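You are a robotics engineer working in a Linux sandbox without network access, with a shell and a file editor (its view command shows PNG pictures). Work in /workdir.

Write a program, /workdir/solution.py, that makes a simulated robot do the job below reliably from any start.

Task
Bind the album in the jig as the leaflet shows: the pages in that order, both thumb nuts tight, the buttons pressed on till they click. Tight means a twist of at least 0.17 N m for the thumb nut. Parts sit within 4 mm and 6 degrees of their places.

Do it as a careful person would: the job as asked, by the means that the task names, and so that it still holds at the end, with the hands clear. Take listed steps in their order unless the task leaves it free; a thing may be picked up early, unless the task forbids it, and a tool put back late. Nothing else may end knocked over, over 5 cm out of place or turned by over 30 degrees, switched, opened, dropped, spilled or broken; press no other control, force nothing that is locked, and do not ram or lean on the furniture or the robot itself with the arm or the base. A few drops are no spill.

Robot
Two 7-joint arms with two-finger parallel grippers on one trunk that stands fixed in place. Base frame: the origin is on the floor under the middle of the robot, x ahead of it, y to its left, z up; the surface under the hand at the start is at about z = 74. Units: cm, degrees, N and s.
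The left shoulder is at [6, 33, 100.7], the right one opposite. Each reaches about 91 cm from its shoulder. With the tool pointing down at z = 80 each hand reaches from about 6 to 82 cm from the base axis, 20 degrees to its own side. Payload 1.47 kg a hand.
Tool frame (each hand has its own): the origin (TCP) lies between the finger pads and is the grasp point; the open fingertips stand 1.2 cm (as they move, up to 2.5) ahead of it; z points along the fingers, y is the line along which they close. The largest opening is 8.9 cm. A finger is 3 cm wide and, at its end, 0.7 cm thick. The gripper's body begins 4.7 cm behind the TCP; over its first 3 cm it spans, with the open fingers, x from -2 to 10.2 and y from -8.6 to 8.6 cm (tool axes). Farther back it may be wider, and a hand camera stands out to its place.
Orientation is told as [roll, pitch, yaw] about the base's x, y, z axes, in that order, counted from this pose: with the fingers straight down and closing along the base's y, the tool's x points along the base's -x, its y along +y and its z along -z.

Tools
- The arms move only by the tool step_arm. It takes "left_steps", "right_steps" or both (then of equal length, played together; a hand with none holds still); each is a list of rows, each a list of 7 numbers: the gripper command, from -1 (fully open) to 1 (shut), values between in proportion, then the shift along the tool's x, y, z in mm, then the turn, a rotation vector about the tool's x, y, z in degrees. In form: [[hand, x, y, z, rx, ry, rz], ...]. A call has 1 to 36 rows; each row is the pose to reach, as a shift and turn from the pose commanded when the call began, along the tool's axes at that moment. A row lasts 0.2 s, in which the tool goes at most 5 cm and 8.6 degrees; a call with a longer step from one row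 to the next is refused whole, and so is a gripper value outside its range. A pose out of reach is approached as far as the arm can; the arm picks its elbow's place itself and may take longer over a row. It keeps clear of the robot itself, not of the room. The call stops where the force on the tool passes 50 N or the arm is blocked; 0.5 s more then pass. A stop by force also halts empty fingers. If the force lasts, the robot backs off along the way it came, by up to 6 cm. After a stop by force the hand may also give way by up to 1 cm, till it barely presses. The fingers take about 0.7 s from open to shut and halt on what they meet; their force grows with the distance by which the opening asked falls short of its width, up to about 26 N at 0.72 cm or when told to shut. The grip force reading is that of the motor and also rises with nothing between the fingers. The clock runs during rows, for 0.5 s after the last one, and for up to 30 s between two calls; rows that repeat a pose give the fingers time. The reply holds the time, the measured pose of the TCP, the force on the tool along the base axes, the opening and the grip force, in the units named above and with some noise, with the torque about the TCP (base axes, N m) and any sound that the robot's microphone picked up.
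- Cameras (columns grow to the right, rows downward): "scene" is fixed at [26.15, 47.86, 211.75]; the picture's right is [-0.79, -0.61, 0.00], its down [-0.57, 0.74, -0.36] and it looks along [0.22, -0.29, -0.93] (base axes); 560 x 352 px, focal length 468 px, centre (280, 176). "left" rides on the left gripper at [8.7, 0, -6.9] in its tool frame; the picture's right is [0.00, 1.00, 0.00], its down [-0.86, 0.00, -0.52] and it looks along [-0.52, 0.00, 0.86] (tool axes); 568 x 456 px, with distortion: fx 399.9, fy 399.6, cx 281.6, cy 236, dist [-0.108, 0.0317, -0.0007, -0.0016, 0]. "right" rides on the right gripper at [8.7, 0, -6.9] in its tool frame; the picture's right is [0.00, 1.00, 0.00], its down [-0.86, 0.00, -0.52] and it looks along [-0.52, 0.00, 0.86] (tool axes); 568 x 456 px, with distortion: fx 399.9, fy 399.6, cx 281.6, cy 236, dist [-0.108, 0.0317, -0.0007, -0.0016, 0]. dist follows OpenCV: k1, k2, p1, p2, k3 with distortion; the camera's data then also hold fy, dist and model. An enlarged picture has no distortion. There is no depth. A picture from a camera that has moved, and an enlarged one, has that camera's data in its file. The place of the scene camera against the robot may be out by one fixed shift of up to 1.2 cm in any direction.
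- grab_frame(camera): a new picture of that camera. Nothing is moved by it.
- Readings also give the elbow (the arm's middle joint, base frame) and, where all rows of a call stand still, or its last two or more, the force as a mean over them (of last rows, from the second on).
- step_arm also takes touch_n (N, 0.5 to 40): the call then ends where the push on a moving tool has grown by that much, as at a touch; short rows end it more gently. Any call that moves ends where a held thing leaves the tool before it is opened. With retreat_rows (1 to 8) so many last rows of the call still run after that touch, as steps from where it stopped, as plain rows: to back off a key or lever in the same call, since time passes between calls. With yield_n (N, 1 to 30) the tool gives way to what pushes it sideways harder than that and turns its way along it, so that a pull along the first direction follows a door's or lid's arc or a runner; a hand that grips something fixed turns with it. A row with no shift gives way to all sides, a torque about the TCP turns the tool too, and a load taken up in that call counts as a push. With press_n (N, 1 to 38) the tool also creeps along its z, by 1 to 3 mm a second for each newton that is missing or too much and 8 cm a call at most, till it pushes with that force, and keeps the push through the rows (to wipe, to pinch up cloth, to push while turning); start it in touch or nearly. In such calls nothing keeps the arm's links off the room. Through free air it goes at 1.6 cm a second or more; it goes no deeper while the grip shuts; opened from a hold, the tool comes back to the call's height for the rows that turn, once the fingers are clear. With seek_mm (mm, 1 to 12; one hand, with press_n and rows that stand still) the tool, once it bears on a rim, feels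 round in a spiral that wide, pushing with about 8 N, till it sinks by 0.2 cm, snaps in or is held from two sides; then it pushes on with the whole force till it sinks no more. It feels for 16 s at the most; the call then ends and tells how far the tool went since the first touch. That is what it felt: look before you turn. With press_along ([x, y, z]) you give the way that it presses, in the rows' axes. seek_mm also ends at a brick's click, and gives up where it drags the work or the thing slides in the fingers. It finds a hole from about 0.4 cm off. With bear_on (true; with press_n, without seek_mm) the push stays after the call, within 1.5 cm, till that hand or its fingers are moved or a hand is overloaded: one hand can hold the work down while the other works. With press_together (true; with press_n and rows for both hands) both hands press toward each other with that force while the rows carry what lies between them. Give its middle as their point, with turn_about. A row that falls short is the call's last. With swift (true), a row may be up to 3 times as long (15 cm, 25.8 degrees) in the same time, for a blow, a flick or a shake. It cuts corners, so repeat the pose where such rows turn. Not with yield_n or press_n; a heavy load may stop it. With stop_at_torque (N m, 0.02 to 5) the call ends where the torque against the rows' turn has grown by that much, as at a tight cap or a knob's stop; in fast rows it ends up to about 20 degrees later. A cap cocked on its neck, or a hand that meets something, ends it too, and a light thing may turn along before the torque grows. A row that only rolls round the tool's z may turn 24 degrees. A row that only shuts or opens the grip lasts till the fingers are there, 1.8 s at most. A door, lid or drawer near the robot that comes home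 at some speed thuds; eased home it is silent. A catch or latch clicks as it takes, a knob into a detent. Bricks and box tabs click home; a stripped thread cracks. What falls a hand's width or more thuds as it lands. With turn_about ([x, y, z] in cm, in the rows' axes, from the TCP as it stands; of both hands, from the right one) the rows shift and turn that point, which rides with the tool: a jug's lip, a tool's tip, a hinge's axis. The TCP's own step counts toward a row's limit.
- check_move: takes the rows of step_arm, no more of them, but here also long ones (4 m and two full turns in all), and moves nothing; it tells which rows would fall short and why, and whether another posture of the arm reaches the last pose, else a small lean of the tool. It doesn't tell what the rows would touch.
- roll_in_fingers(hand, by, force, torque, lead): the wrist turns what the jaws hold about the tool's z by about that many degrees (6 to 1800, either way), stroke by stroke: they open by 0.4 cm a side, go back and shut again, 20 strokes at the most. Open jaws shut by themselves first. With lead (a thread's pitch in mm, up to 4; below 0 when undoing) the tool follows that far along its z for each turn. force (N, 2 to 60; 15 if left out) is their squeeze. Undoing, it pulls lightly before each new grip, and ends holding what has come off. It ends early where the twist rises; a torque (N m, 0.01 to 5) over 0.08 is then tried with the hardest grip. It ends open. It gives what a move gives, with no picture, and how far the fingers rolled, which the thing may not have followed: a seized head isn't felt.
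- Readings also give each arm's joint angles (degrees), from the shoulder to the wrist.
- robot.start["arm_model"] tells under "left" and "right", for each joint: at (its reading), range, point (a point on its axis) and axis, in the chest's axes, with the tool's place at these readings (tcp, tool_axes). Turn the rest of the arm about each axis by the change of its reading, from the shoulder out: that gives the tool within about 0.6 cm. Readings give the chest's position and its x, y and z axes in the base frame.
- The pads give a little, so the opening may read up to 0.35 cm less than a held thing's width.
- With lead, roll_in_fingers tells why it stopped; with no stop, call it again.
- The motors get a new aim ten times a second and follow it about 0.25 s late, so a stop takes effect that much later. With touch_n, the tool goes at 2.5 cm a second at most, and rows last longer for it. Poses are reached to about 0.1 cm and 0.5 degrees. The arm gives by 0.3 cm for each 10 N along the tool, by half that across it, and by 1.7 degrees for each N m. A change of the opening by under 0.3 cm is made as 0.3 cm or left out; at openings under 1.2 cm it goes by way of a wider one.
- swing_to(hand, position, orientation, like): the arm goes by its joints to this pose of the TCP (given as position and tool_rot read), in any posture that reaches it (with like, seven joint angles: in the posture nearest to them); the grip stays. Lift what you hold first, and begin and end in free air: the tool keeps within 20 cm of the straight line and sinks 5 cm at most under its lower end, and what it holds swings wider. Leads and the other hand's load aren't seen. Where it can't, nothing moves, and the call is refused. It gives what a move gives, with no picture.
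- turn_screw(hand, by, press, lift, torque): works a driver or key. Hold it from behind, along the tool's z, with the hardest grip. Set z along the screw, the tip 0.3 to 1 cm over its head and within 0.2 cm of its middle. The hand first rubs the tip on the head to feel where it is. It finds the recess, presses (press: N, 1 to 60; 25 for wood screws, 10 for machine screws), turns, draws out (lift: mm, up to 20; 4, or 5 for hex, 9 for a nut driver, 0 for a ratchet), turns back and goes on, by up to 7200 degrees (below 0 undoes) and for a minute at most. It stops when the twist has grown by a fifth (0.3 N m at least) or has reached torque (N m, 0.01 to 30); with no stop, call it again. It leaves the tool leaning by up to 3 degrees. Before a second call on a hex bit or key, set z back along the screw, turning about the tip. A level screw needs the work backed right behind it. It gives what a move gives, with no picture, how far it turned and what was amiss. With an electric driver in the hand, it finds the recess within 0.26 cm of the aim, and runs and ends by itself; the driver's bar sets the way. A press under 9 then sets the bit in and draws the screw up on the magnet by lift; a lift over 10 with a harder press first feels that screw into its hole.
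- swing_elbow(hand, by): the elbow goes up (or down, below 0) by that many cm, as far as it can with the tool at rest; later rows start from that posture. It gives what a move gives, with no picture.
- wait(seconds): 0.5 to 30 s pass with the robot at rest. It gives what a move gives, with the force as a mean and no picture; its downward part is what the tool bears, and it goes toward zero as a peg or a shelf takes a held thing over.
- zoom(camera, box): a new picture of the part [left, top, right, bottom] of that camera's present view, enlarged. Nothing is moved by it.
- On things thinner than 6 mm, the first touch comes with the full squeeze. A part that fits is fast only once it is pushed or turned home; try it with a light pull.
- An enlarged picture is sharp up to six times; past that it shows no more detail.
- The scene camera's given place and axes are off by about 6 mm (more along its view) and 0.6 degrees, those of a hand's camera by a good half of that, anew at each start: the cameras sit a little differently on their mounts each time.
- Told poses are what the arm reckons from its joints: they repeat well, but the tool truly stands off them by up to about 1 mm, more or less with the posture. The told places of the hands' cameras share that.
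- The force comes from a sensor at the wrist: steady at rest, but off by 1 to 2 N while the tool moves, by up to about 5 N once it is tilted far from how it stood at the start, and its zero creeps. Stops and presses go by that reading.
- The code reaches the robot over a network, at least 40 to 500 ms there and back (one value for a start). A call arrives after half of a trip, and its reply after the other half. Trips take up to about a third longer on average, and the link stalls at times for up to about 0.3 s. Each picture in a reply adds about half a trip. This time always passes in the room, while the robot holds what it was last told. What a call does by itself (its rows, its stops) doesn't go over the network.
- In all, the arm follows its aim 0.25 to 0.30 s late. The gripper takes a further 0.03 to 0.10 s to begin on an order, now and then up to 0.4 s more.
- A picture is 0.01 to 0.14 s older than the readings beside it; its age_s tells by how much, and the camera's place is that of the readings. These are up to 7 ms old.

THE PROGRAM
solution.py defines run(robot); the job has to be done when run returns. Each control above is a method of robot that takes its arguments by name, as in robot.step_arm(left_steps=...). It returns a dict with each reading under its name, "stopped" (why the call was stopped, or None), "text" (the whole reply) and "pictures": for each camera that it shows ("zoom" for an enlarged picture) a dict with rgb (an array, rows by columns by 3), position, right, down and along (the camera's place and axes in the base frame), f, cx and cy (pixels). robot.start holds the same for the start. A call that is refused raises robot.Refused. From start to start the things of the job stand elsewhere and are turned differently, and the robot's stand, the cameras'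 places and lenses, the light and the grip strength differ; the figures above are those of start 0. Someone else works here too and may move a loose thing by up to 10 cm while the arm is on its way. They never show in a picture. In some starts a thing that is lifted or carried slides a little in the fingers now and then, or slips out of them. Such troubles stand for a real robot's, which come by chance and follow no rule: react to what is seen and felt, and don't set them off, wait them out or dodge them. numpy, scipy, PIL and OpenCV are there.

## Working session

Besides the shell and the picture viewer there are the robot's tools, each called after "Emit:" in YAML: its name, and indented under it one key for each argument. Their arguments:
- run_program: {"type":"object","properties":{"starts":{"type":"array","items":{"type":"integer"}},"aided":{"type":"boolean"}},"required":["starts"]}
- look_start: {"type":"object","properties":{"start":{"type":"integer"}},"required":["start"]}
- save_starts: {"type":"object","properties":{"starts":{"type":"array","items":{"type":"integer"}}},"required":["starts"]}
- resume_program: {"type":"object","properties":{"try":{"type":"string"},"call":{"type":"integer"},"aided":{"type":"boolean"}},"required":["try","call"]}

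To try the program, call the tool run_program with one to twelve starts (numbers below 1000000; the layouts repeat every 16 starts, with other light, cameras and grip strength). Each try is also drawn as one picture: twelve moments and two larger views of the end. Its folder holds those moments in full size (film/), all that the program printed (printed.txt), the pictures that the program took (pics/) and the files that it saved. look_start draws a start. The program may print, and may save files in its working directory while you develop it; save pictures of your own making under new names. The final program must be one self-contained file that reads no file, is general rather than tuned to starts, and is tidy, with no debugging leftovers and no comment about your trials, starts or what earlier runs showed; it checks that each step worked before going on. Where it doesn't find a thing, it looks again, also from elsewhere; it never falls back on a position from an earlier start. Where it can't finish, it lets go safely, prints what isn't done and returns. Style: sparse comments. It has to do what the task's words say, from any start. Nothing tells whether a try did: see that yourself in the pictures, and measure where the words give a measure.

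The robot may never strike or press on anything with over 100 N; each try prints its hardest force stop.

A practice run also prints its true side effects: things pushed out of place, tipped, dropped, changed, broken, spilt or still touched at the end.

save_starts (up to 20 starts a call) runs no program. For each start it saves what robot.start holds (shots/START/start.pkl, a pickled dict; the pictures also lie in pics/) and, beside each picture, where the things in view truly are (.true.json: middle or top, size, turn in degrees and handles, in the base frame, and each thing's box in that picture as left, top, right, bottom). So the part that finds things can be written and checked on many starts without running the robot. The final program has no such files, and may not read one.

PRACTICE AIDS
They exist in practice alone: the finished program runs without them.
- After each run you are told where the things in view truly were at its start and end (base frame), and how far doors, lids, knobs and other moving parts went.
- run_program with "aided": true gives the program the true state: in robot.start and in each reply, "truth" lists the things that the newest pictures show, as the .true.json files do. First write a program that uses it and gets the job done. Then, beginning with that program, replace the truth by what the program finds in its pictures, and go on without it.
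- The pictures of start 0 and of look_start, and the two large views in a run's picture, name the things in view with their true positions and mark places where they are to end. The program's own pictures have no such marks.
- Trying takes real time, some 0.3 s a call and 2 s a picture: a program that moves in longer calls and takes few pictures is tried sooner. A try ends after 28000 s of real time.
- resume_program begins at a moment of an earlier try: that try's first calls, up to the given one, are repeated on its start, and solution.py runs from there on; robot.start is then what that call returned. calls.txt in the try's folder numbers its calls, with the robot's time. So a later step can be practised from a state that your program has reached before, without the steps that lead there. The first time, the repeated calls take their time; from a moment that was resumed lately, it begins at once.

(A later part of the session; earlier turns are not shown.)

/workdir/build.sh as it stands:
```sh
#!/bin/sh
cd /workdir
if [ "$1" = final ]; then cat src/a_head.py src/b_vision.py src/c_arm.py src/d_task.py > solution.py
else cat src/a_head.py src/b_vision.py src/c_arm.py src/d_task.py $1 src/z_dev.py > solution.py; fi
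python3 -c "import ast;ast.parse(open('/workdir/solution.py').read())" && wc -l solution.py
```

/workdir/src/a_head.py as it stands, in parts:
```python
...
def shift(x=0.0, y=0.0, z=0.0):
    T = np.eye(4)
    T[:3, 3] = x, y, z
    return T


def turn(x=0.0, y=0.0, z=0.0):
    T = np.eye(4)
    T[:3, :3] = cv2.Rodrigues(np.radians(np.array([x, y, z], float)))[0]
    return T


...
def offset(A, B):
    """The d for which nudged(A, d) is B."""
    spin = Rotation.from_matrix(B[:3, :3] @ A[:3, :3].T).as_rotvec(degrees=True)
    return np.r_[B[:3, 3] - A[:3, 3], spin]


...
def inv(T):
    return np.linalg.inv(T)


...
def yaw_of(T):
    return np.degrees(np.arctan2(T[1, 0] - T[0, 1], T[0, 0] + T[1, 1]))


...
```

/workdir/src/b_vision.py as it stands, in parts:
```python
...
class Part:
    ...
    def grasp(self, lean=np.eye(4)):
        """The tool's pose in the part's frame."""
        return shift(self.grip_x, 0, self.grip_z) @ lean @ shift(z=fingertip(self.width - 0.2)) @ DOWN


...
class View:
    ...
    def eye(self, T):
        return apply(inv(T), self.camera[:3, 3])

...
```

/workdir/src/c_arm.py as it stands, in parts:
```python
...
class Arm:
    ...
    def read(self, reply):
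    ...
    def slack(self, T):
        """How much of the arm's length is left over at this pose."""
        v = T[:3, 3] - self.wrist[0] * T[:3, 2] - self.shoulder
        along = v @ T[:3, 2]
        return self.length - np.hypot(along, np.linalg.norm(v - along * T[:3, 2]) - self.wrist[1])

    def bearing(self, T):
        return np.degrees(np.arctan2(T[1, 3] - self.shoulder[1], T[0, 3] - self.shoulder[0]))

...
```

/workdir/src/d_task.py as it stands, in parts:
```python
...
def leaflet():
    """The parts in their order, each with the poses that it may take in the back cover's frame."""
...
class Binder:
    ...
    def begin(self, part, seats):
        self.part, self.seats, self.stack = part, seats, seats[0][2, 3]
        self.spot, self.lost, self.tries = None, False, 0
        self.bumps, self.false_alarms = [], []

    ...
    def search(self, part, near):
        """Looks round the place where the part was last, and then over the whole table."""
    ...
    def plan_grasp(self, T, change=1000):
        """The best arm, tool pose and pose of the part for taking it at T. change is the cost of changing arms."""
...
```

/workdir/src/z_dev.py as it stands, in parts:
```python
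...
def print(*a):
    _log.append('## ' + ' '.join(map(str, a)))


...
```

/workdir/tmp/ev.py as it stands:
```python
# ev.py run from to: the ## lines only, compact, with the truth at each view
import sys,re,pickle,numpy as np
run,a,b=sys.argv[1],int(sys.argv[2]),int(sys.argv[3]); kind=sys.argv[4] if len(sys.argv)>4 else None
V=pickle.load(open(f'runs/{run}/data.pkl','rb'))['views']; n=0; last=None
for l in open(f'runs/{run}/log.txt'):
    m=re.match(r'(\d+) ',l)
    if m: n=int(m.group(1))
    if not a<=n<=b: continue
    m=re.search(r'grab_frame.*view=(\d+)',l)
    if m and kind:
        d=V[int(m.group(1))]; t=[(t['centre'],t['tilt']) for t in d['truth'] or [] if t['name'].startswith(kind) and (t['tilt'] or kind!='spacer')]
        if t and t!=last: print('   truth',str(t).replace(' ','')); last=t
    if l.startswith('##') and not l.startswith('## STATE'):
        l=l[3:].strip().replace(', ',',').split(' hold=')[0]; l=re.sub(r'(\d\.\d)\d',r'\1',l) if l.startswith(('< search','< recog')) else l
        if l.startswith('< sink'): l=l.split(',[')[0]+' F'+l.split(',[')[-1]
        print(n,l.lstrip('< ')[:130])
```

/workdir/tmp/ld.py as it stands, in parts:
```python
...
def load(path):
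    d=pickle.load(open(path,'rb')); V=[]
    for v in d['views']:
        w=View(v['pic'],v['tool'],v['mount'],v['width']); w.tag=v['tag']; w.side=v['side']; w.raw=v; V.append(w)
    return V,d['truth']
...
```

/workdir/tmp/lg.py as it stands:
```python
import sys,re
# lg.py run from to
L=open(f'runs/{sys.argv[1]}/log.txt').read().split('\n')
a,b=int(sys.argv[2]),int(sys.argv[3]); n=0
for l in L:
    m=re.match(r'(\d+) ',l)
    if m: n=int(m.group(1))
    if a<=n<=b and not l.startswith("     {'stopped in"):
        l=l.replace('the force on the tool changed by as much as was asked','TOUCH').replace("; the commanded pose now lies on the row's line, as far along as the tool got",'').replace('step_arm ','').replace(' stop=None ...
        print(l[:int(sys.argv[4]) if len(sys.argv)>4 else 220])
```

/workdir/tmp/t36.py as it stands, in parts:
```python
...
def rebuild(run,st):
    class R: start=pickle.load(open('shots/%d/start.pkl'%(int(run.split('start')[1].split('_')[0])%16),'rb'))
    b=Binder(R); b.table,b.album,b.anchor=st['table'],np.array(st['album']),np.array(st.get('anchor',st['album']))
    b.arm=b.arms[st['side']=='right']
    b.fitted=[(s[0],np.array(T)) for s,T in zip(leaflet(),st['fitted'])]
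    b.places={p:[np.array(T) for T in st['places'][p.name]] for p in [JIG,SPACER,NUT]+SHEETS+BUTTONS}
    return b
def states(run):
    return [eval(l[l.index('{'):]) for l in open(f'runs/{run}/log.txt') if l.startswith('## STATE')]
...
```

```bash
cd /workdir; cat > tmp/t44.py <<'E'
exec(open('tmp/t36.py').read().split("\nif __name__")[0])
for run in ('033_start112','031_start64','030_start64','033_start113','033_start114','030_start78'):
    for st in states(run):
        if st['step'] not in (6,8): continue
        b=rebuild(run,st); part,seats=leaflet()[st['step']]; b.begin(part,seats)
        T=b.places[part].pop(0)
        arm,tool,tw=b.plan_grasp(T,0.5)
        out=turn(z=arm.bearing(T)-yaw_of(T))[:3,0]
        print(run,part.name,np.round(T[:3,3],2),arm.side,np.round(offset(np.eye(4),inv(tw@part.grasp())@tool),2),
          [ (l,round(arm.slack(tw@part.grasp(turn(l*out[1],-l*out[0]))),2),round(arm.slack(shift(z=4)@tw@part.grasp(turn(l*out[1],-l*out[0]))),2)) for l in (0,1,2,3)])
E
./build.sh; python3 tmp/t44.py; cat tmp/ld.py | head -20; head -12 tmp/t31.py
```

```text
1589 solution.py
033_start112 red page [76.94 47.51 75.45] left [-0.03 -0.1  -0.   -2.65  0.97  0.01] [(0, np.float64(0.21), np.float64(-0.02)), (1, np.float64(0.68), np.float64(0.46)), (2, np.float64(1.15), np.float64(0.93)), (3, np.float64(1.61), np.float64(1.4))]
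033_start112 blue page [ 76.86 -17.95  74.  ] right [-0.02 -0.1   0.   -2.94  0.61 -0.  ] [(0, np.float64(0.13), np.float64(-0.01)), (1, np.float64(0.6), np.float64(0.46)), (2, np.float64(1.06), np.float64(0.93)), (3, np.float64(1.52), np.float64(1.4))]
031_start64 red page [76.75 47.29 74.  ] left [-0.02 -0.11  0.   -2.94  0.59  0.  ] [(0, np.float64(0.36), np.float64(0.21)), (1, np.float64(0.83), np.float64(0.69)), (2, np.float64(1.29), np.float64(1.16)), (3, np.float64(1.75), np.float64(1.63))]
031_start64 blue page [ 76.69 -17.62  74.6 ] right [-0.02 -0.1   0.   -2.93  0.63  0.  ] [(0, np.float64(0.22), np.float64(0.04)), (1, np.float64(0.69), np.float64(0.51)), (2, np.float64(1.15), np.float64(0.99)), (3, np.float64(1.62), np.float64(1.46))]
030_start64 red page [76.71 47.26 74.  ] left [-0.02 -0.11  0.   -2.94  0.59  0.  ] [(0, np.float64(0.41), np.float64(0.26)), (1, np.float64(0.88), np.float64(0.74)), (2, np.float64(1.34), np.float64(1.21)), (3, np.float64(1.8), np.float64(1.68))]
030_start64 blue page [ 76.71 -17.62  74.6 ] right [-0.02 -0.1   0.   -2.93  0.63  0.  ] [(0, np.float64(0.21), np.float64(0.02)), (1, np.float64(0.67), np.float64(0.5)), (2, np.float64(1.14), np.float64(0.97)), (3, np.float64(1.6), np.float64(1.44))]
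033_start113 red page [76.62 36.77 74.  ] left [ 0.  0. -0.  0. -0. -0.] [(0, np.float64(1.77), np.float64(1.62)), (1, np.float64(2.23), np.float64(2.09)), (2, np.float64(2.7), np.float64(2.56)), (3, np.float64(3.16), np.float64(3.03))]
033_start113 blue page [ 75.46 -27.24  74.  ] right [-0.  0.  0.  0.  0.  0.] [(0, np.float64(2.81), np.float64(2.65)), (1, np.float64(3.27), np.float64(3.13)), (2, np.float64(3.74), np.float64(3.6)), (3, np.float64(4.2), np.float64(4.07))]
033_start114 red page [76.95 32.32 74.6 ] left [-0.  0.  0.  0.  0.  0.] [(0, np.float64(1.52), np.float64(1.33)), (1, np.float64(1.99), np.float64(1.81)), (2, np.float64(2.45), np.float64(2.28)), (3, np.float64(2.91), np.float64(2.75))]
033_start114 blue page [ 75.76 -35.26  74.6 ] right [-0. -0. -0. -0.  0. -0.] [(0, np.float64(2.7), np.float64(2.51)), (1, np.float64(3.17), np.float64(2.99)), (2, np.float64(3.64), np.float64(3.46)), (3, np.float64(4.1), np.float64(3.93))]
030_start78 red page [75.6  38.01 74.  ] left [-0. -0.  0. -0.  0.  0.] [(0, np.float64(2.69), np.float64(2.54)), (1, np.float64(3.16), np.float64(3.01)), (2, np.float64(3.62), np.float64(3.48)), (3, np.float64(4.08), np.float64(3.95))]
030_start78 blue page [ 76.46 -27.64  74.6 ] right [ 0.  0. -0.  0. -0. -0.] [(0, np.float64(1.86), np.float64(1.67)), (1, np.float64(2.33), np.float64(2.15)), (2, np.float64(2.79), np.float64(2.62)), (3, np.float64(3.25), np.float64(3.09))]
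import sys,pickle,glob,time
exec(open('src/a_head.py').read()); exec(open('src/b_vision.py').read())
def load(path):
    d=pickle.load(open(path,'rb')); V=[]
    for v in d['views']:
        w=View(v['pic'],v['tool'],v['mount'],v['width']); w.tag=v['tag']; w.side=v['side']; w.raw=v; V.append(w)
    return V,d['truth']
def overlay(view,items,scale=2,crop=None):
    im=cv2.resize(view.rgb.astype(np.uint8)[:,:,::-1],None,fx=scale,fy=scale,interpolation=cv2.INTER_CUBIC)
    allp=[]
    for part,T in items:
        px=view.project(apply(T,part.edges(view.eye(T))[:,:3])); ok=view.sample(view.free,px)>0
        for p in (px[ok]+.5)*scale-.5: cv2.circle(im,(int(p[0]*16),int(p[1]*16)),14,(255,0,255),-1,cv2.LINE_AA,4)
        allp.append(px[ok])
    if crop:
        c=(np.vstack(allp).mean(0)*scale).astype(int); im=cv2.getRectSubPix(im,crop,(float(c[0]),float(c[1])))
    return im
def tile(ims,cols,path):
    H=max(i.shape[0] for i in ims);W=max(i.shape[1] for i in ims); rows=(len(ims)+cols-1)//cols
    M=np.zeros((rows*H,cols*W,3),np.uint8)
# recognise() with all postures on stored close views of round parts, against the truth
import sys
exec(open('tmp/ld.py').read()); exec(open('src/c_arm.py').read()); exec(open('src/d_task.py').read())
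def anchor_of(run):
    l=[l for l in open(f"runs/{run}/log.txt") if l.startswith("## < find_jig")][-1]; v=[float(x) for x in re.findall(r"-?[0-9.]+",l[13:])]; return flat(*v[:4])
def binder(table,run,part,tries=1):
    b=Binder.__new__(Binder); b.table=table; b.places={p:[] for p in [JIG,SPACER,NUT]+SHEETS+BUTTONS}; b.fitted=[]; b.tries=tries; b.lost=True; b.false_alarms=[]; b.part=part; b.stack=5.3; b.anchor=anchor_of(run); return b
P={p.name.split()[0]:p for p in BUTTONS+[NUT]}
def truthof(v,kind):
    c=[t for t in v['truth'] or [] if t['name'].startswith(kind)]
    return c and min(c,key=lambda t:np.hypot(*(np.array(t['centre'][:2])-v['tool'][:2,3])))
if __name__=='__main__':
```

```bash
cd /workdir; python3 tmp/ev.py 033_start118 0 2000 | grep -n "install\|Stopped\|turn_up" | tail -18; grep -c . runs/033_start118/log.txt; ls runs/033_start118 runs/033_start118/film; grep -n "turn_up" runs/0[23]*/log.txt | cut -d: -f1,3 | sort | uniq -c
```

```text
476:673 > turn_up pink/Upturned
481:682 !! Amiss  in tip_over:1219 (turn_up)
487:693 > turn_up pink/Upturned
492:702 !! Amiss  in tip_over:1219 (turn_up)
498:711 > turn_up pink/Upturned
503:720 !! Amiss  in tip_over:1219 (turn_up)
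509:732 > turn_up pink/Upturned
514:741 !! Amiss  in tip_over:1219 (turn_up)
520:752 > turn_up pink/Upturned
525:761 !! Amiss  in tip_over:1219 (turn_up)
531:770 > turn_up pink/Upturned
536:779 !! Amiss  in tip_over:1219 (turn_up)
542:791 > turn_up pink/Upturned
547:800 !! Amiss  in tip_over:1219 (turn_up)
553:811 > turn_up pink/Upturned
558:820 !! Amiss  in tip_over:1219 (turn_up)
559:820 !! Stuck the pink button could not be fitted in install:1426 (install)
560:820 Stopped: the pink button could not be fitted. Not fitted: pink button.
1552
runs/033_start118:
calls.txt
data.pkl
film
film.png
log.txt
pics
printed.txt
solution.py

runs/033_start118/film:
00_0s.png
01_78s.png
02_112s.png
03_211s.png
04_297s.png
05_460s.png
06_632s.png
07_975s.png
08_1182s.png
09_1455s.png
10_1702s.png
11_2103s.png
      1 runs/030_start68/log.txt:## > turn_up thumb/OnEdge
      1 runs/030_start68/log.txt:## > turn_up thumb/Upturned
      1 runs/030_start71/log.txt:## > turn_up thumb/Upturned
      1 runs/030_start73/log.txt:## > turn_up orange/Upturned
      2 runs/030_start75/log.txt:## > turn_up thumb/Upturned
      1 runs/030_start78/log.txt:## > turn_up orange/Upturned
      1 runs/030_start78/log.txt:## > turn_up thumb/Upturned
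      1 runs/030_start79/log.txt:## > turn_up green/Upturned
      1 runs/030_start79/log.txt:## > turn_up orange/OnEdge
      1 runs/030_start79/log.txt:## > turn_up pink/Upturned
      1 runs/030_start79/log.txt:## > turn_up thumb/Upturned
      1 runs/031_start64/log.txt:## > turn_up orange/Upturned
      1 runs/031_start65/log.txt:## > turn_up pink/OnEdge
      1 runs/031_start65/log.txt:## > turn_up pink/Upturned
      1 runs/031_start66/log.txt:## > turn_up thumb/OnEdge
      1 runs/031_start66/log.txt:## > turn_up thumb/Upturned
      1 runs/031_start67/log.txt:## > turn_up thumb/Upturned
      2 runs/031_start71/log.txt:## > turn_up thumb/Upturned
      1 runs/031_start74/log.txt:## > turn_up thumb/Upturned
      1 runs/031_start77/log.txt:## > turn_up thumb/Upturned
      1 runs/031_start81/log.txt:## > turn_up orange/OnEdge
      1 runs/031_start81/log.txt:## > turn_up thumb/Upturned
      1 runs/033_start113/log.txt:## > turn_up green/OnEdge
      1 runs/033_start113/log.txt:## > turn_up green/Upturned
      1 runs/033_start114/log.txt:## > turn_up thumb/OnEdge
      1 runs/033_start114/log.txt:## > turn_up thumb/Upturned
      1 runs/033_start115/log.txt:## > turn_up thumb/OnEdge
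      1 runs/033_start116/log.txt:## > turn_up pink/OnEdge
      1 runs/033_start116/log.txt:## > turn_up thumb/Upturned
     12 runs/033_start118/log.txt:## !! Amiss  in tip_over
     12 runs/033_start118/log.txt:## > turn_up pink/Upturned
      1 runs/033_start121/log.txt:## !! Amiss  in tip_over
      2 runs/033_start121/log.txt:## > turn_up pink/Upturned
      1 runs/033_start121/log.txt:## > turn_up thumb/Upturned
      1 runs/033_start123/log.txt:## > turn_up green/Upturned
```

```bash
cd /workdir; python3 tmp/lg.py 033_start118 673 684 260; echo; n=$(grep -n "Amiss  in tip_over" runs/033_start121/log.txt | cut -d: -f1); sed -n "$((n-12)),$((n))p" runs/033_start121/log.txt | cut -c1-250; python3 - <<'E'
import json,glob
t=json.load(open(glob.glob('/workdir/shots/6/pics/*scene*.true.json')[0]))
t=t['things'] if isinstance(t,dict) and 'things' in t else t
for o in t: print(o['name'],o.get('centre'),o.get('size'))
E
```

```text
673 t=1718 l {} n=2 [43.69,9.08,78.28] [0.2,0.0,149.9] w=1.96 F=[0.5,-0.4,0.0] M=[0.06,0.09,-0.02] J=[23,14,9,134,-4,32,5]
## > turn_up pink/Upturned
## > put_down pink/Upturned
674 t=1721 l {} n=10 [43.69,8.97,79.32] [-0.1,0.0,90.1] w=1.96 F=[0.6,0.0,-0.1] M=[-0.01,0.1,-0.02] J=[15,13,17,133,-7,34,-52]
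675 t=1724 l {'touch_n': 2.5} n=12 [43.69,9.04,76.79] [-0.1,0.0,90.1] w=1.96 F=[0.4,0.2,0.6] M=[-0.01,0.06,-0.02] J=[16,17,16,134,-9,30,-51] stop=row 11 (left hand): TOUCH
## < sink (-0.00,to,-0.60,[0.01,0.0,0.0,-0.1,0.1],[0.4,0.2,0.6])
676 t=1725 l {} n=1 [43.69,9.04,76.79] [-0.1,0.0,90.1] w=2.95 F=[0.5,0.1,0.1] M=[-0.01,0.08,-0.01] J=[16,17,16,134,-9,30,-51]
677 t=1727 l {} n=3 [43.61,9.09,83.21] [-0.1,0.0,90.1] w=2.95 F=[0.5,0.1,-0.5] M=[0.01,0.08,-0.01] J=[14,8,18,133,-4,40,-55]
## < put_down <43.69 9.02 74.03 y90.0 t0.0>
678 t=1731 l {} n=15 [43.72,10.8,79.42] [-0.3,71.8,89.7] w=2.95 F=[0.4,-0.6,0.7] M=[0.19,0.11,-0.11] J=[-35,33,38,137,76,55,-160]
679 t=1733 l {'touch_n': 3.0} n=9 [43.71,10.65,77.23] [0.5,72.0,90.4] w=2.95 F=[0.3,-0.6,0.9] M=[0.21,0.09,-0.09] J=[-34,38,36,135,75,53,-162] stop=row 7 (left hand): TOUCH
## < sink (0.90,to,0.00,[0.02,-0.11,-0.0,0.15,-0.08],[0.3,-0.6,0.9])
680 t=1734 l {} n=1 [43.73,10.68,77.22] [0.5,72.1,90.5] w=1.08 F=[0.2,-0.5,0.7] M=[0.19,0.09,-0.08] J=[-34,38,36,135,75,53,-162]
681 t=1735 l {} n=1 [43.73,10.68,77.22] [0.5,72.1,90.5] w=2.95 F=[0.2,-0.5,0.7] M=[0.19,0.09,-0.08] J=[-34,38,36,135,75,53,-162]
682 t=1736 l {} n=2 [43.64,10.69,81.13] [0.6,72.0,90.6] w=2.95 F=[0.4,-0.6,0.6] M=[0.18,0.12,-0.13] J=[-36,30,39,138,76,56,-157]
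## !! Amiss  in tip_over:1219 (turn_up) hold=<0.02 0.00 2.76 y-0.1 t0.2>
683 t=1742 l {} n=23 [47.27,8.73,97.96] [0.1,14.2,180.0] w=8.88 F=[0.7,-0.1,-0.1] M=[0.03,0.1,0.01] J=[-47,-28,72,125,26,53,13]
684 grab_frame {'camera': 'left'} view=143
## < search (pink,<43.69 9.02 74.03 y90.0 t0.0>,(pink/Upturned,<43.58 8.90 74.03 y-0.0 t0.0>))

     {'stopped in row 11 (left hand)': "the force on the tool changed by as much as was asked; the commanded pose now lies on the row's line, as far along as the tool got"}
## < sink (0.03,to,-0.60,[-0.0, -0.05, 0.1, -0.3, -0.2],[0.6, -0.6, 1.1])
507 t=1288 step_arm l {} n=1 [41.94, 6.23, 76.66] [-0.2, -0.1, 89.8] w=3.00 F=[0.7, -0.7, 0.5] M=[0.1, 0.1, -0.01] J=[33, 17, 3, 134, -2, 30, -52] stop=None
508 t=1289 step_arm l {} n=3 [41.93, 6.29, 83.17] [-0.3, -0.1, 89.8] w=3.00 F=[0.6, -0.6, 0.2] M=[0.1, 0.08, -0.01] J=[32, 8, 4, 132, -1, 40, -52] stop=None
## < put_down <41.96 6.32 73.94 y90.0 t0.0>
509 t=1293 step_arm l {} n=15 [41.96, 8.02, 79.26] [0.2, 72.1, 90.3] w=3.00 F=[0.4, -1.0, 0.5] M=[0.11, 0.0, -0.01] J=[-12, 27, 18, 139, 88, 64, -164] stop=None
510 t=1295 step_arm l {'touch_n': 3.0} n=9 [41.96, 8.0, 76.96] [0.5, 72.1, 90.5] w=3.00 F=[0.3, -0.8, 1.6] M=[0.09, 0.02, -0.02] J=[-11, 32, 18, 137, 88, 63, -167] stop=stopped in row 7 (left hand): the force on the tool changed by as much as was ask
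     {'stopped in row 7 (left hand)': "the force on the tool changed by as much as was asked; the commanded pose now lies on the row's line, as far along as the tool got"}
## < sink (0.72,to,0.00,[-0.0, -0.06, -0.1, 0.15, 0.02],[0.3, -0.8, 1.6])
511 t=1296 step_arm l {} n=1 [41.96, 7.98, 77.01] [0.4, 72.2, 90.5] w=1.01 F=[0.8, -1.5, 2.6] M=[0.06, 0.02, -0.02] J=[-11, 32, 18, 137, 88, 63, -167] stop=None
512 t=1297 step_arm l {} n=1 [41.98, 7.95, 76.98] [0.6, 72.3, 90.6] w=3.00 F=[1.1, -1.7, 4.0] M=[0.03, 0.05, 0.0] J=[-11, 32, 18, 137, 88, 63, -167] stop=None
513 t=1298 step_arm l {} n=2 [41.88, 8.03, 80.91] [0.7, 72.1, 90.8] w=3.00 F=[0.6, -0.8, 0.6] M=[0.1, 0.02, -0.04] J=[-12, 24, 19, 140, 87, 64, -161] stop=None
## !! Amiss  in tip_over:1219 (turn_up) hold=<-0.09 0.00 2.71 y-0.1 t0.3>
binding jig [64.6, 9.0, 74.7] [18.4, 13.8, 1.5]
brown back cover [61.0, 42.2, 77.8] [14.0, 9.4, 6.4]
spacer strip [49.4, 27.8, 75.5] [1.8, 9.4, 0.7]
yellow album page [50.4, -22.8, 75.1] [14.0, 9.4, 0.9]
spacer strip [55.2, 27.8, 75.5] [1.8, 9.4, 0.7]
teal album page [50.4, 42.2, 75.1] [14.0, 9.4, 0.9]
spacer strip [61.0, 27.8, 75.5] [1.8, 9.4, 0.7]
red album page [71.6, 42.2, 75.1] [14.0, 9.4, 0.9]
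spacer strip [66.8, 27.8, 75.5] [1.8, 9.4, 0.7]
blue album page [71.6, -22.8, 75.1] [14.0, 9.4, 0.9]
spacer strip [72.6, 27.8, 75.5] [1.8, 9.4, 0.7]
purple front cover [61.0, -22.8, 75.1] [14.0, 9.4, 1.1]
thumb nut [55.1, -12.8, 75.2] [2.5, 2.5, 1.3]
thumb nut [50.1, -4.0, 74.9] [2.5, 2.5, 1.3]
pink snap button [67.0, -8.5, 75.6] [2.0, 1.9, 0.9]
green snap button [62.0, -8.5, 75.6] [2.0, 1.9, 0.9]
```

View /workdir/runs/033_start118/film/10_1702s.png

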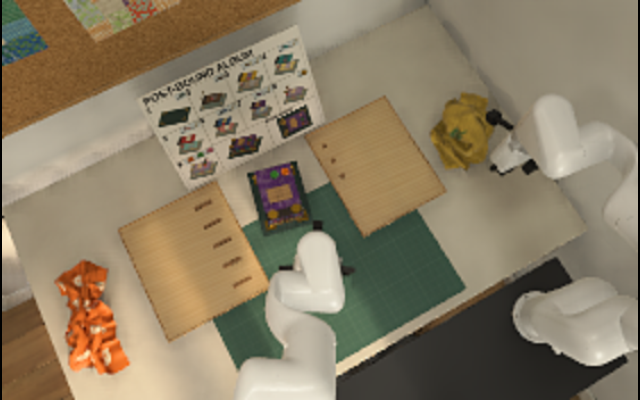

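```bash
cd /workdir; cat > tmp/t45.py <<'E'
import sys,re,numpy as np
for run in sys.argv[1:]:
    L=open(f'runs/{run}/log.txt').read().split('\n'); part=''
    def f(x):
        v=[np.array(eval(v)) for v in re.findall(r'(?<= )(\[[-0-9., ]+\])(?= )',x)[-2:]]
        return v[0],v[1],np.array(eval(re.search(r'F=(\[.*?\])',x).group(1))),np.array(eval(re.search(r'M=(\[.*?\])',x).group(1))),re.search(r' w=([0-9.]+)',x).group(1)
    for i,l in enumerate(L):
        if l.startswith('## > install'): part=l.split(',')[-1].strip(')')
        if l.startswith('## < recognise'): seen=l
        if l.startswith('## < sink') and ',to,0.00,' in l and float(l.split('(')[1].split(',')[0])>0.4:
            a=[x for x in L[max(0,i-14):i] if re.match(r'\d+ t=',x)]; b=[x for x in L[i:i+4] if re.match(r'\d+ t=',x)]
            A,B,C=f(a[-2]),f(a[-1]),f(b[0])
            dF,dM=B[2]-A[2],B[3]-A[3]
            r=100*np.array([-dM[1],dM[0]])/max(dF[2],0.1)
            print(run[4:],a[-1].split()[0],part,l.split('(')[1].split(',')[0],B[0],'yaw %.0f'%B[1][2],B[4],'dF',np.round(dF,1),'dM',np.round(dM,2),'r',np.round(r,1),seen.split('<')[2][:18])
E
python3 tmp/t45.py 033_start114 033_start115 033_start122 033_start121
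```

```text
start114 300 thumb 0.46 [36.19 -2.4  76.68] yaw -91 3.48 dF [-0.5 -0.1  0.5] dM [-0.02  0.   -0.06] r [-0. -4.] 71.22 -6.43 73.92 
start114 307 thumb 0.43 [36.29 -2.32 76.65] yaw -91 3.44 dF [0.  0.3 0.2] dM [-0.03  0.    0.01] r [ -0. -15.] 71.22 -6.43 73.92 
start114 342 thumb 0.56 [ 54.27 -14.18  77.46] yaw -165 3.44 dF [0.  0.  0.8] dM [-0.01  0.02  0.  ] r [-2.5 -1.2] 54.23 -14.25 73.92
start114 366 thumb 0.46 [36.27 -2.37 76.68] yaw -90 3.44 dF [ 0.2 -0.1  0.6] dM [-0.05  0.    0.04] r [-0.  -8.3] 42.92 -8.00 73.92 
start114 424 orange 0.78 [ 67.27 -14.89  77.48] yaw -165 2.96 dF [ 0.2 -0.1  0.7] dM [0.03 0.02 0.  ] r [-2.9  4.3] 67.24 -14.95 73.92
start114 433 orange 0.83 [ 67.32 -14.97  77.53] yaw -75 2.48 dF [ 0.4 -0.5  0.7] dM [0.06 0.05 0.01] r [-7.1  8.6] 67.26 -14.97 73.92
start114 441 orange 0.83 [ 67.26 -14.95  77.53] yaw -120 2.44 dF [0.6 0.5 0.4] dM [-0.03  0.05 -0.01] r [-12.5  -7.5] 67.28 -14.97 73.92
start114 449 orange 0.83 [ 67.29 -14.9   77.53] yaw 150 2.48 dF [ 0.5 -0.5  0. ] dM [0.03 0.04 0.  ] r [-40.  30.] 67.25 -14.94 73.92
start114 457 orange 0.83 [ 67.3  -14.94  77.53] yaw -165 2.44 dF [ 0.1 -0.2  0.8] dM [ 0.01 -0.01  0.  ] r [1.2 1.2] 67.25 -14.95 73.92
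start114 465 orange 0.82 [ 67.35 -14.92  77.52] yaw -75 2.44 dF [ 0.5 -0.2  0.5] dM [0.02 0.06 0.  ] r [-12.   4.] 67.29 -14.95 73.92
start114 473 orange 0.82 [ 67.27 -14.91  77.52] yaw -120 2.48 dF [-0.3  0.1  0.4] dM [ 0.01 -0.03 -0.02] r [7.5 2.5] 67.26 -14.94 73.92
start114 481 orange 0.83 [ 67.32 -14.92  77.53] yaw 150 2.44 dF [ 0.   0.6 -0.1] dM [-0.13 -0.03  0.01] r [  30. -130.] 67.28 -14.91 73.92
start114 489 orange 0.82 [ 67.31 -14.93  77.52] yaw -165 2.48 dF [0.  0.3 0.3] dM [-0.05 -0.01 -0.01] r [  3.3 -16.7] 67.24 -14.96 73.92
start114 497 orange 0.82 [ 67.26 -14.91  77.52] yaw -75 2.44 dF [ 0.  -0.2  0.8] dM [0.03 0.03 0.  ] r [-3.8  3.8] 67.27 -14.95 73.92
start114 506 orange 0.82 [ 67.28 -14.92  77.52] yaw -120 2.44 dF [-0.3 -0.8  0.2] dM [ 0.13 -0.03 -0.01] r [15. 65.] 67.25 -14.96 73.92
start114 514 orange 0.83 [ 67.38 -14.95  77.53] yaw 150 2.44 dF [ 0.8 -0.1  0.8] dM [-0.03  0.07  0.01] r [-8.8 -3.8] 67.28 -14.99 73.92
start114 522 orange 0.80 [ 67.3  -14.96  77.5 ] yaw -165 2.48 dF [0.  0.  0.5] dM [-0.01 -0.01  0.01] r [ 2. -2.] 67.26 -14.95 73.92
start115 342 thumb 0.62 [44.13 10.   76.92] yaw 90 3.47 dF [0.3 0.  0.3] dM [ 0.04  0.02 -0.04] r [-6.7 13.3] 52.56 -3.58 74.00 
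start115 467 pink 0.71 [62.81 -3.8  77.49] yaw 105 2.96 dF [ 0.  -0.4  1.1] dM [0.03 0.01 0.  ] r [-0.9  2.7] 63.10 -3.90 74.60 
start115 484 pink 0.86 [62.79 -3.72 77.64] yaw -165 2.48 dF [ 0.3 -0.6  0.6] dM [ 0.06  0.01 -0.01] r [-1.7 10. ] 63.20 -3.63 74.60 
start115 501 pink 0.73 [62.81 -3.79 77.51] yaw 150 2.45 dF [0.3 0.4 0.9] dM [-0.08  0.04  0.  ] r [-4.4 -8.9] 63.12 -3.90 74.60 
start115 518 pink 0.71 [62.91 -3.74 77.49] yaw 60 2.45 dF [ 0.4 -0.1  0.5] dM [0.02 0.05 0.01] r [-10.   4.] 62.68 -3.99 74.60 
start115 535 pink 0.73 [62.78 -3.73 77.51] yaw 150 2.48 dF [0.5 0.1 0.6] dM [0.   0.   0.01] r [-0.  0.] 63.16 -3.93 74.60 
start115 552 pink 0.73 [62.92 -3.74 77.51] yaw 60 2.45 dF [-0.4  0.6  0.8] dM [-0.06 -0.01 -0.01] r [ 1.3 -7.5] 62.67 -4.03 74.60 
start115 569 pink 0.72 [62.85 -3.79 77.5 ] yaw 105 2.48 dF [0.1 0.1 0.7] dM [-0.03  0.05  0.  ] r [-7.1 -4.3] 62.92 -4.05 74.60 
start115 586 pink 0.83 [62.84 -3.86 77.61] yaw -165 2.45 dF [ 0.5 -1.   0.7] dM [0.15 0.07 0.  ] r [-10.   21.4] 63.20 -3.65 74.60 
start115 603 pink 0.71 [62.83 -3.75 77.49] yaw 150 2.45 dF [0.3 0.2 0.8] dM [-0.04  0.03  0.02] r [-3.8 -5. ] 63.13 -3.91 74.60 
start115 620 pink 0.72 [62.87 -3.72 77.5 ] yaw 60 2.48 dF [-0.7  0.3  0.9] dM [-0.01 -0.05  0.  ] r [ 5.6 -1.1] 62.66 -4.03 74.60 
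start115 637 pink 0.71 [62.87 -3.77 77.49] yaw 105 2.45 dF [0.  0.3 0.4] dM [-0.06  0.02  0.  ] r [ -5. -15.] 62.95 -4.11 74.60 
start115 654 pink 0.89 [62.8  -3.77 77.67] yaw -165 2.48 dF [ 0.3 -0.3  0.5] dM [ 0.04  0.03 -0.03] r [-6.  8.] 63.16 -3.65 74.60 
start122 96 spacer 1.33 [53.72 -6.01 78.  ] yaw -4 2.32 dF [ 0.1 -0.3  0.2] dM [ 0.06  0.02 -0.01] r [-10.  30.] 49.21 -7.12 74.42 
start122 116 spacer 2.20 [51.46 -5.79 78.88] yaw -5 2.32 dF [ 0.1  0.  -0.2] dM [-0.02  0.01 -0.02] r [-10. -20.] 49.20 -7.13 74.46 
start122 243 spacer 0.62 [53.28 -4.36 77.3 ] yaw -3 2.75 dF [ 0.1 -0.3  0.7] dM [ 0.04 -0.04 -0.01] r [5.7 5.7] 51.08 -4.26 74.03 
start122 252 spacer 0.65 [46.7  -4.07 77.33] yaw 177 2.24 dF [0.1 0.1 0.6] dM [-0.06  0.03 -0.01] r [ -5. -10.] 51.08 -4.32 74.03 
start122 260 spacer 1.19 [51.13 -4.27 77.87] yaw 177 2.32 dF [ 0.1 -0.4 -0.1] dM [0.01 0.01 0.01] r [-10.  10.] 51.09 -4.30 74.03 
start122 273 spacer 0.62 [53.34 -4.4  77.3 ] yaw -3 2.75 dF [0.4 0.  1. ] dM [-0.02 -0.02 -0.02] r [ 2. -2.] 51.10 -4.24 74.03 
start122 282 spacer 0.65 [46.7  -4.13 77.33] yaw 177 2.32 dF [-0.1  0.   0.9] dM [-0.03 -0.01 -0.01] r [ 1.1 -3.3] 51.09 -4.35 74.03 
start122 290 spacer 1.18 [51.13 -4.29 77.86] yaw 177 2.27 dF [ 0.  -0.3 -0.1] dM [0.03 0.   0.01] r [-0. 30.] 51.06 -4.30 74.03 
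start122 303 spacer 0.64 [53.31 -4.45 77.32] yaw -3 2.75 dF [ 0.1 -0.2  0.7] dM [ 0.02 -0.04 -0.01] r [5.7 2.9] 51.09 -4.27 74.03 
start122 312 spacer 0.62 [46.69 -4.14 77.3 ] yaw 177 2.32 dF [ 0.1 -0.1  0.2] dM [ 0.05 -0.07 -0.02] r [35. 25.] 51.08 -4.33 74.03 
start122 320 spacer 1.17 [51.1  -4.26 77.85] yaw 177 2.32 dF [-0.1 -0.3  0.4] dM [ 0.03 -0.03 -0.01] r [7.5 7.5] 51.08 -4.28 74.03 
start122 333 spacer 0.61 [53.28 -4.33 77.29] yaw -3 2.75 dF [-0.4 -0.6  0.5] dM [ 0.06 -0.03  0.  ] r [ 6. 12.] 51.07 -4.24 74.03 
start122 342 spacer 0.62 [46.66 -4.11 77.3 ] yaw 177 2.27 dF [-0.1 -0.2  0.9] dM [ 0.01 -0.01  0.  ] r [1.1 1.1] 51.07 -4.34 74.03 
start122 350 spacer 1.21 [51.12 -4.28 77.89] yaw 177 2.27 dF [-0.3 -0.7  0.6] dM [ 0.05 -0.02  0.01] r [3.3 8.3] 51.07 -4.28 74.03 
start122 365 spacer 0.62 [53.21 -4.31 77.3 ] yaw -3 2.75 dF [ 0.1 -0.2  0.9] dM [-0.04  0.02  0.01] r [-2.2 -4.4] 51.07 -4.24 74.03 
start121 453 pink 0.71 [50.79 -4.1  77.43] yaw 135 2.97 dF [-0.1  0.   0.7] dM [0.01 0.   0.01] r [-0.   1.4] 50.98 -4.32 74.54 
start121 469 pink 0.74 [50.75 -4.14 77.46] yaw -135 2.44 dF [-0.4  0.5  0.8] dM [-0.03 -0.03  0.  ] r [ 3.8 -3.8] 51.02 -3.80 74.54 
start121 485 pink 0.70 [50.8  -4.08 77.42] yaw 180 2.44 dF [-0.2  0.9  1.2] dM [-0.04 -0.01  0.  ] r [ 0.8 -3.3] 51.13 -4.06 74.54 
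start121 510 pink 0.72 [41.96  8.   76.96] yaw 90 3.00 dF [-0.1  0.2  1.1] dM [-0.02  0.02 -0.01] r [-1.8 -1.8] 50.74 -4.42 74.54 
start121 529 pink 0.41 [41.99  8.06 76.65] yaw 90 2.97 dF [-0.2 -0.2  0.2] dM [0.05 0.   0.03] r [-0. 25.] 41.64 6.36 74.54 y
```

```bash
cd /workdir; cat tmp/t42.py; grep -h "## < take" runs/03[0-3]*/log.txt | grep -v ",6\.\|,5\.9\|,1\.[78]" | awk -F'[][]' '{split($2,a,","); if (a[1]>0.5||a[1]<-0.5) print}' | head
```

```text
import sys
exec(open('tmp/t36.py').read().split("if __name__=='__main__':\n  runs")[0])
run='031_start89'; st=states(run)[11]
def options(b,T):
    out=[]; points=b.obstacles()
    for arm in b.arms:
        detour = 0 if seats_in_reach(arm, b.anchor, b.part, b.seats) else 20
        for twin in b.part.twins(T):
            for tool,mk,cost in b.grasps(arm,twin):
                out.append((cost+max(detour,25*mk)+100*b.clash(tool,points)+150*b.screened(shift(z=3)@tool@arm.mount,T),tool))
    return out
def fingers(tool,w): return apply(tool,[[0,-w/2-.6,1.9],[0,w/2+.6,1.9]])
for p in [(52.45,-3.75,74.0,0),(45,-8,74,0),(70,-5,74,0)]:
  b=rebuild(run,st); part,seats=leaflet()[11]; b.begin(part,seats); b.places[part][:1]=[]; b.part=part.postures[1]; T=flat(*p); O=options(b,T); w=b.part.width
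  for mode in ['old',(60,1.5),(60,0.7),(100,1.5),(100,3),(200,1.5),(200,3)]:
    N=[]
    for a in np.radians(range(0,360,15)):
      for d in (0.05,0.2,0.4,0.7,1.0):
        n=np.array([np.cos(a),np.sin(a)]); bumps=[]
        for k in range(14):
            def extra(tool):
                if not bumps: return 0
                if mode=='old':
                    x,y,z=apply(inv(tool),np.vstack(bumps)).T; return 60*np.clip(4-2*np.abs(x),0,1)[np.abs(y)>w/2-.1].max(initial=0)
                f=fingers(tool,w); return mode[0]*np.exp(-((f[:,None]-np.vstack(bumps))**2).sum(2)/mode[1]).sum()/2
            tool=min(O,key=lambda o:o[0]+extra(o[1]))[1]; o=w+(0.5 if bumps else 1)
            C=apply(tool,[[x,y,2.5] for x in(-1.5,1.5) for y in(-o/2-.7,o/2+.7)])
            if ((C[:,:2]-T[:2,3])@n).max()<w/2+d: break
            bumps.append(fingers(tool,w))
        else: k=99
        N.append(k)
    N=np.array(N); print(p[:2],mode,'<=3: %.2f <=6: %.2f <=10: %.2f'%((N<=3).mean(),(N<=6).mean(),(N<=10).mean()))
## < take (r,False,2.44,[-1.04, 0.0, -0.11, -0.27, -2.38, -0.21])
## < take (r,False,1.95,[1.03, 0.0, -0.17, -0.1, 0.2, -0.1])
```

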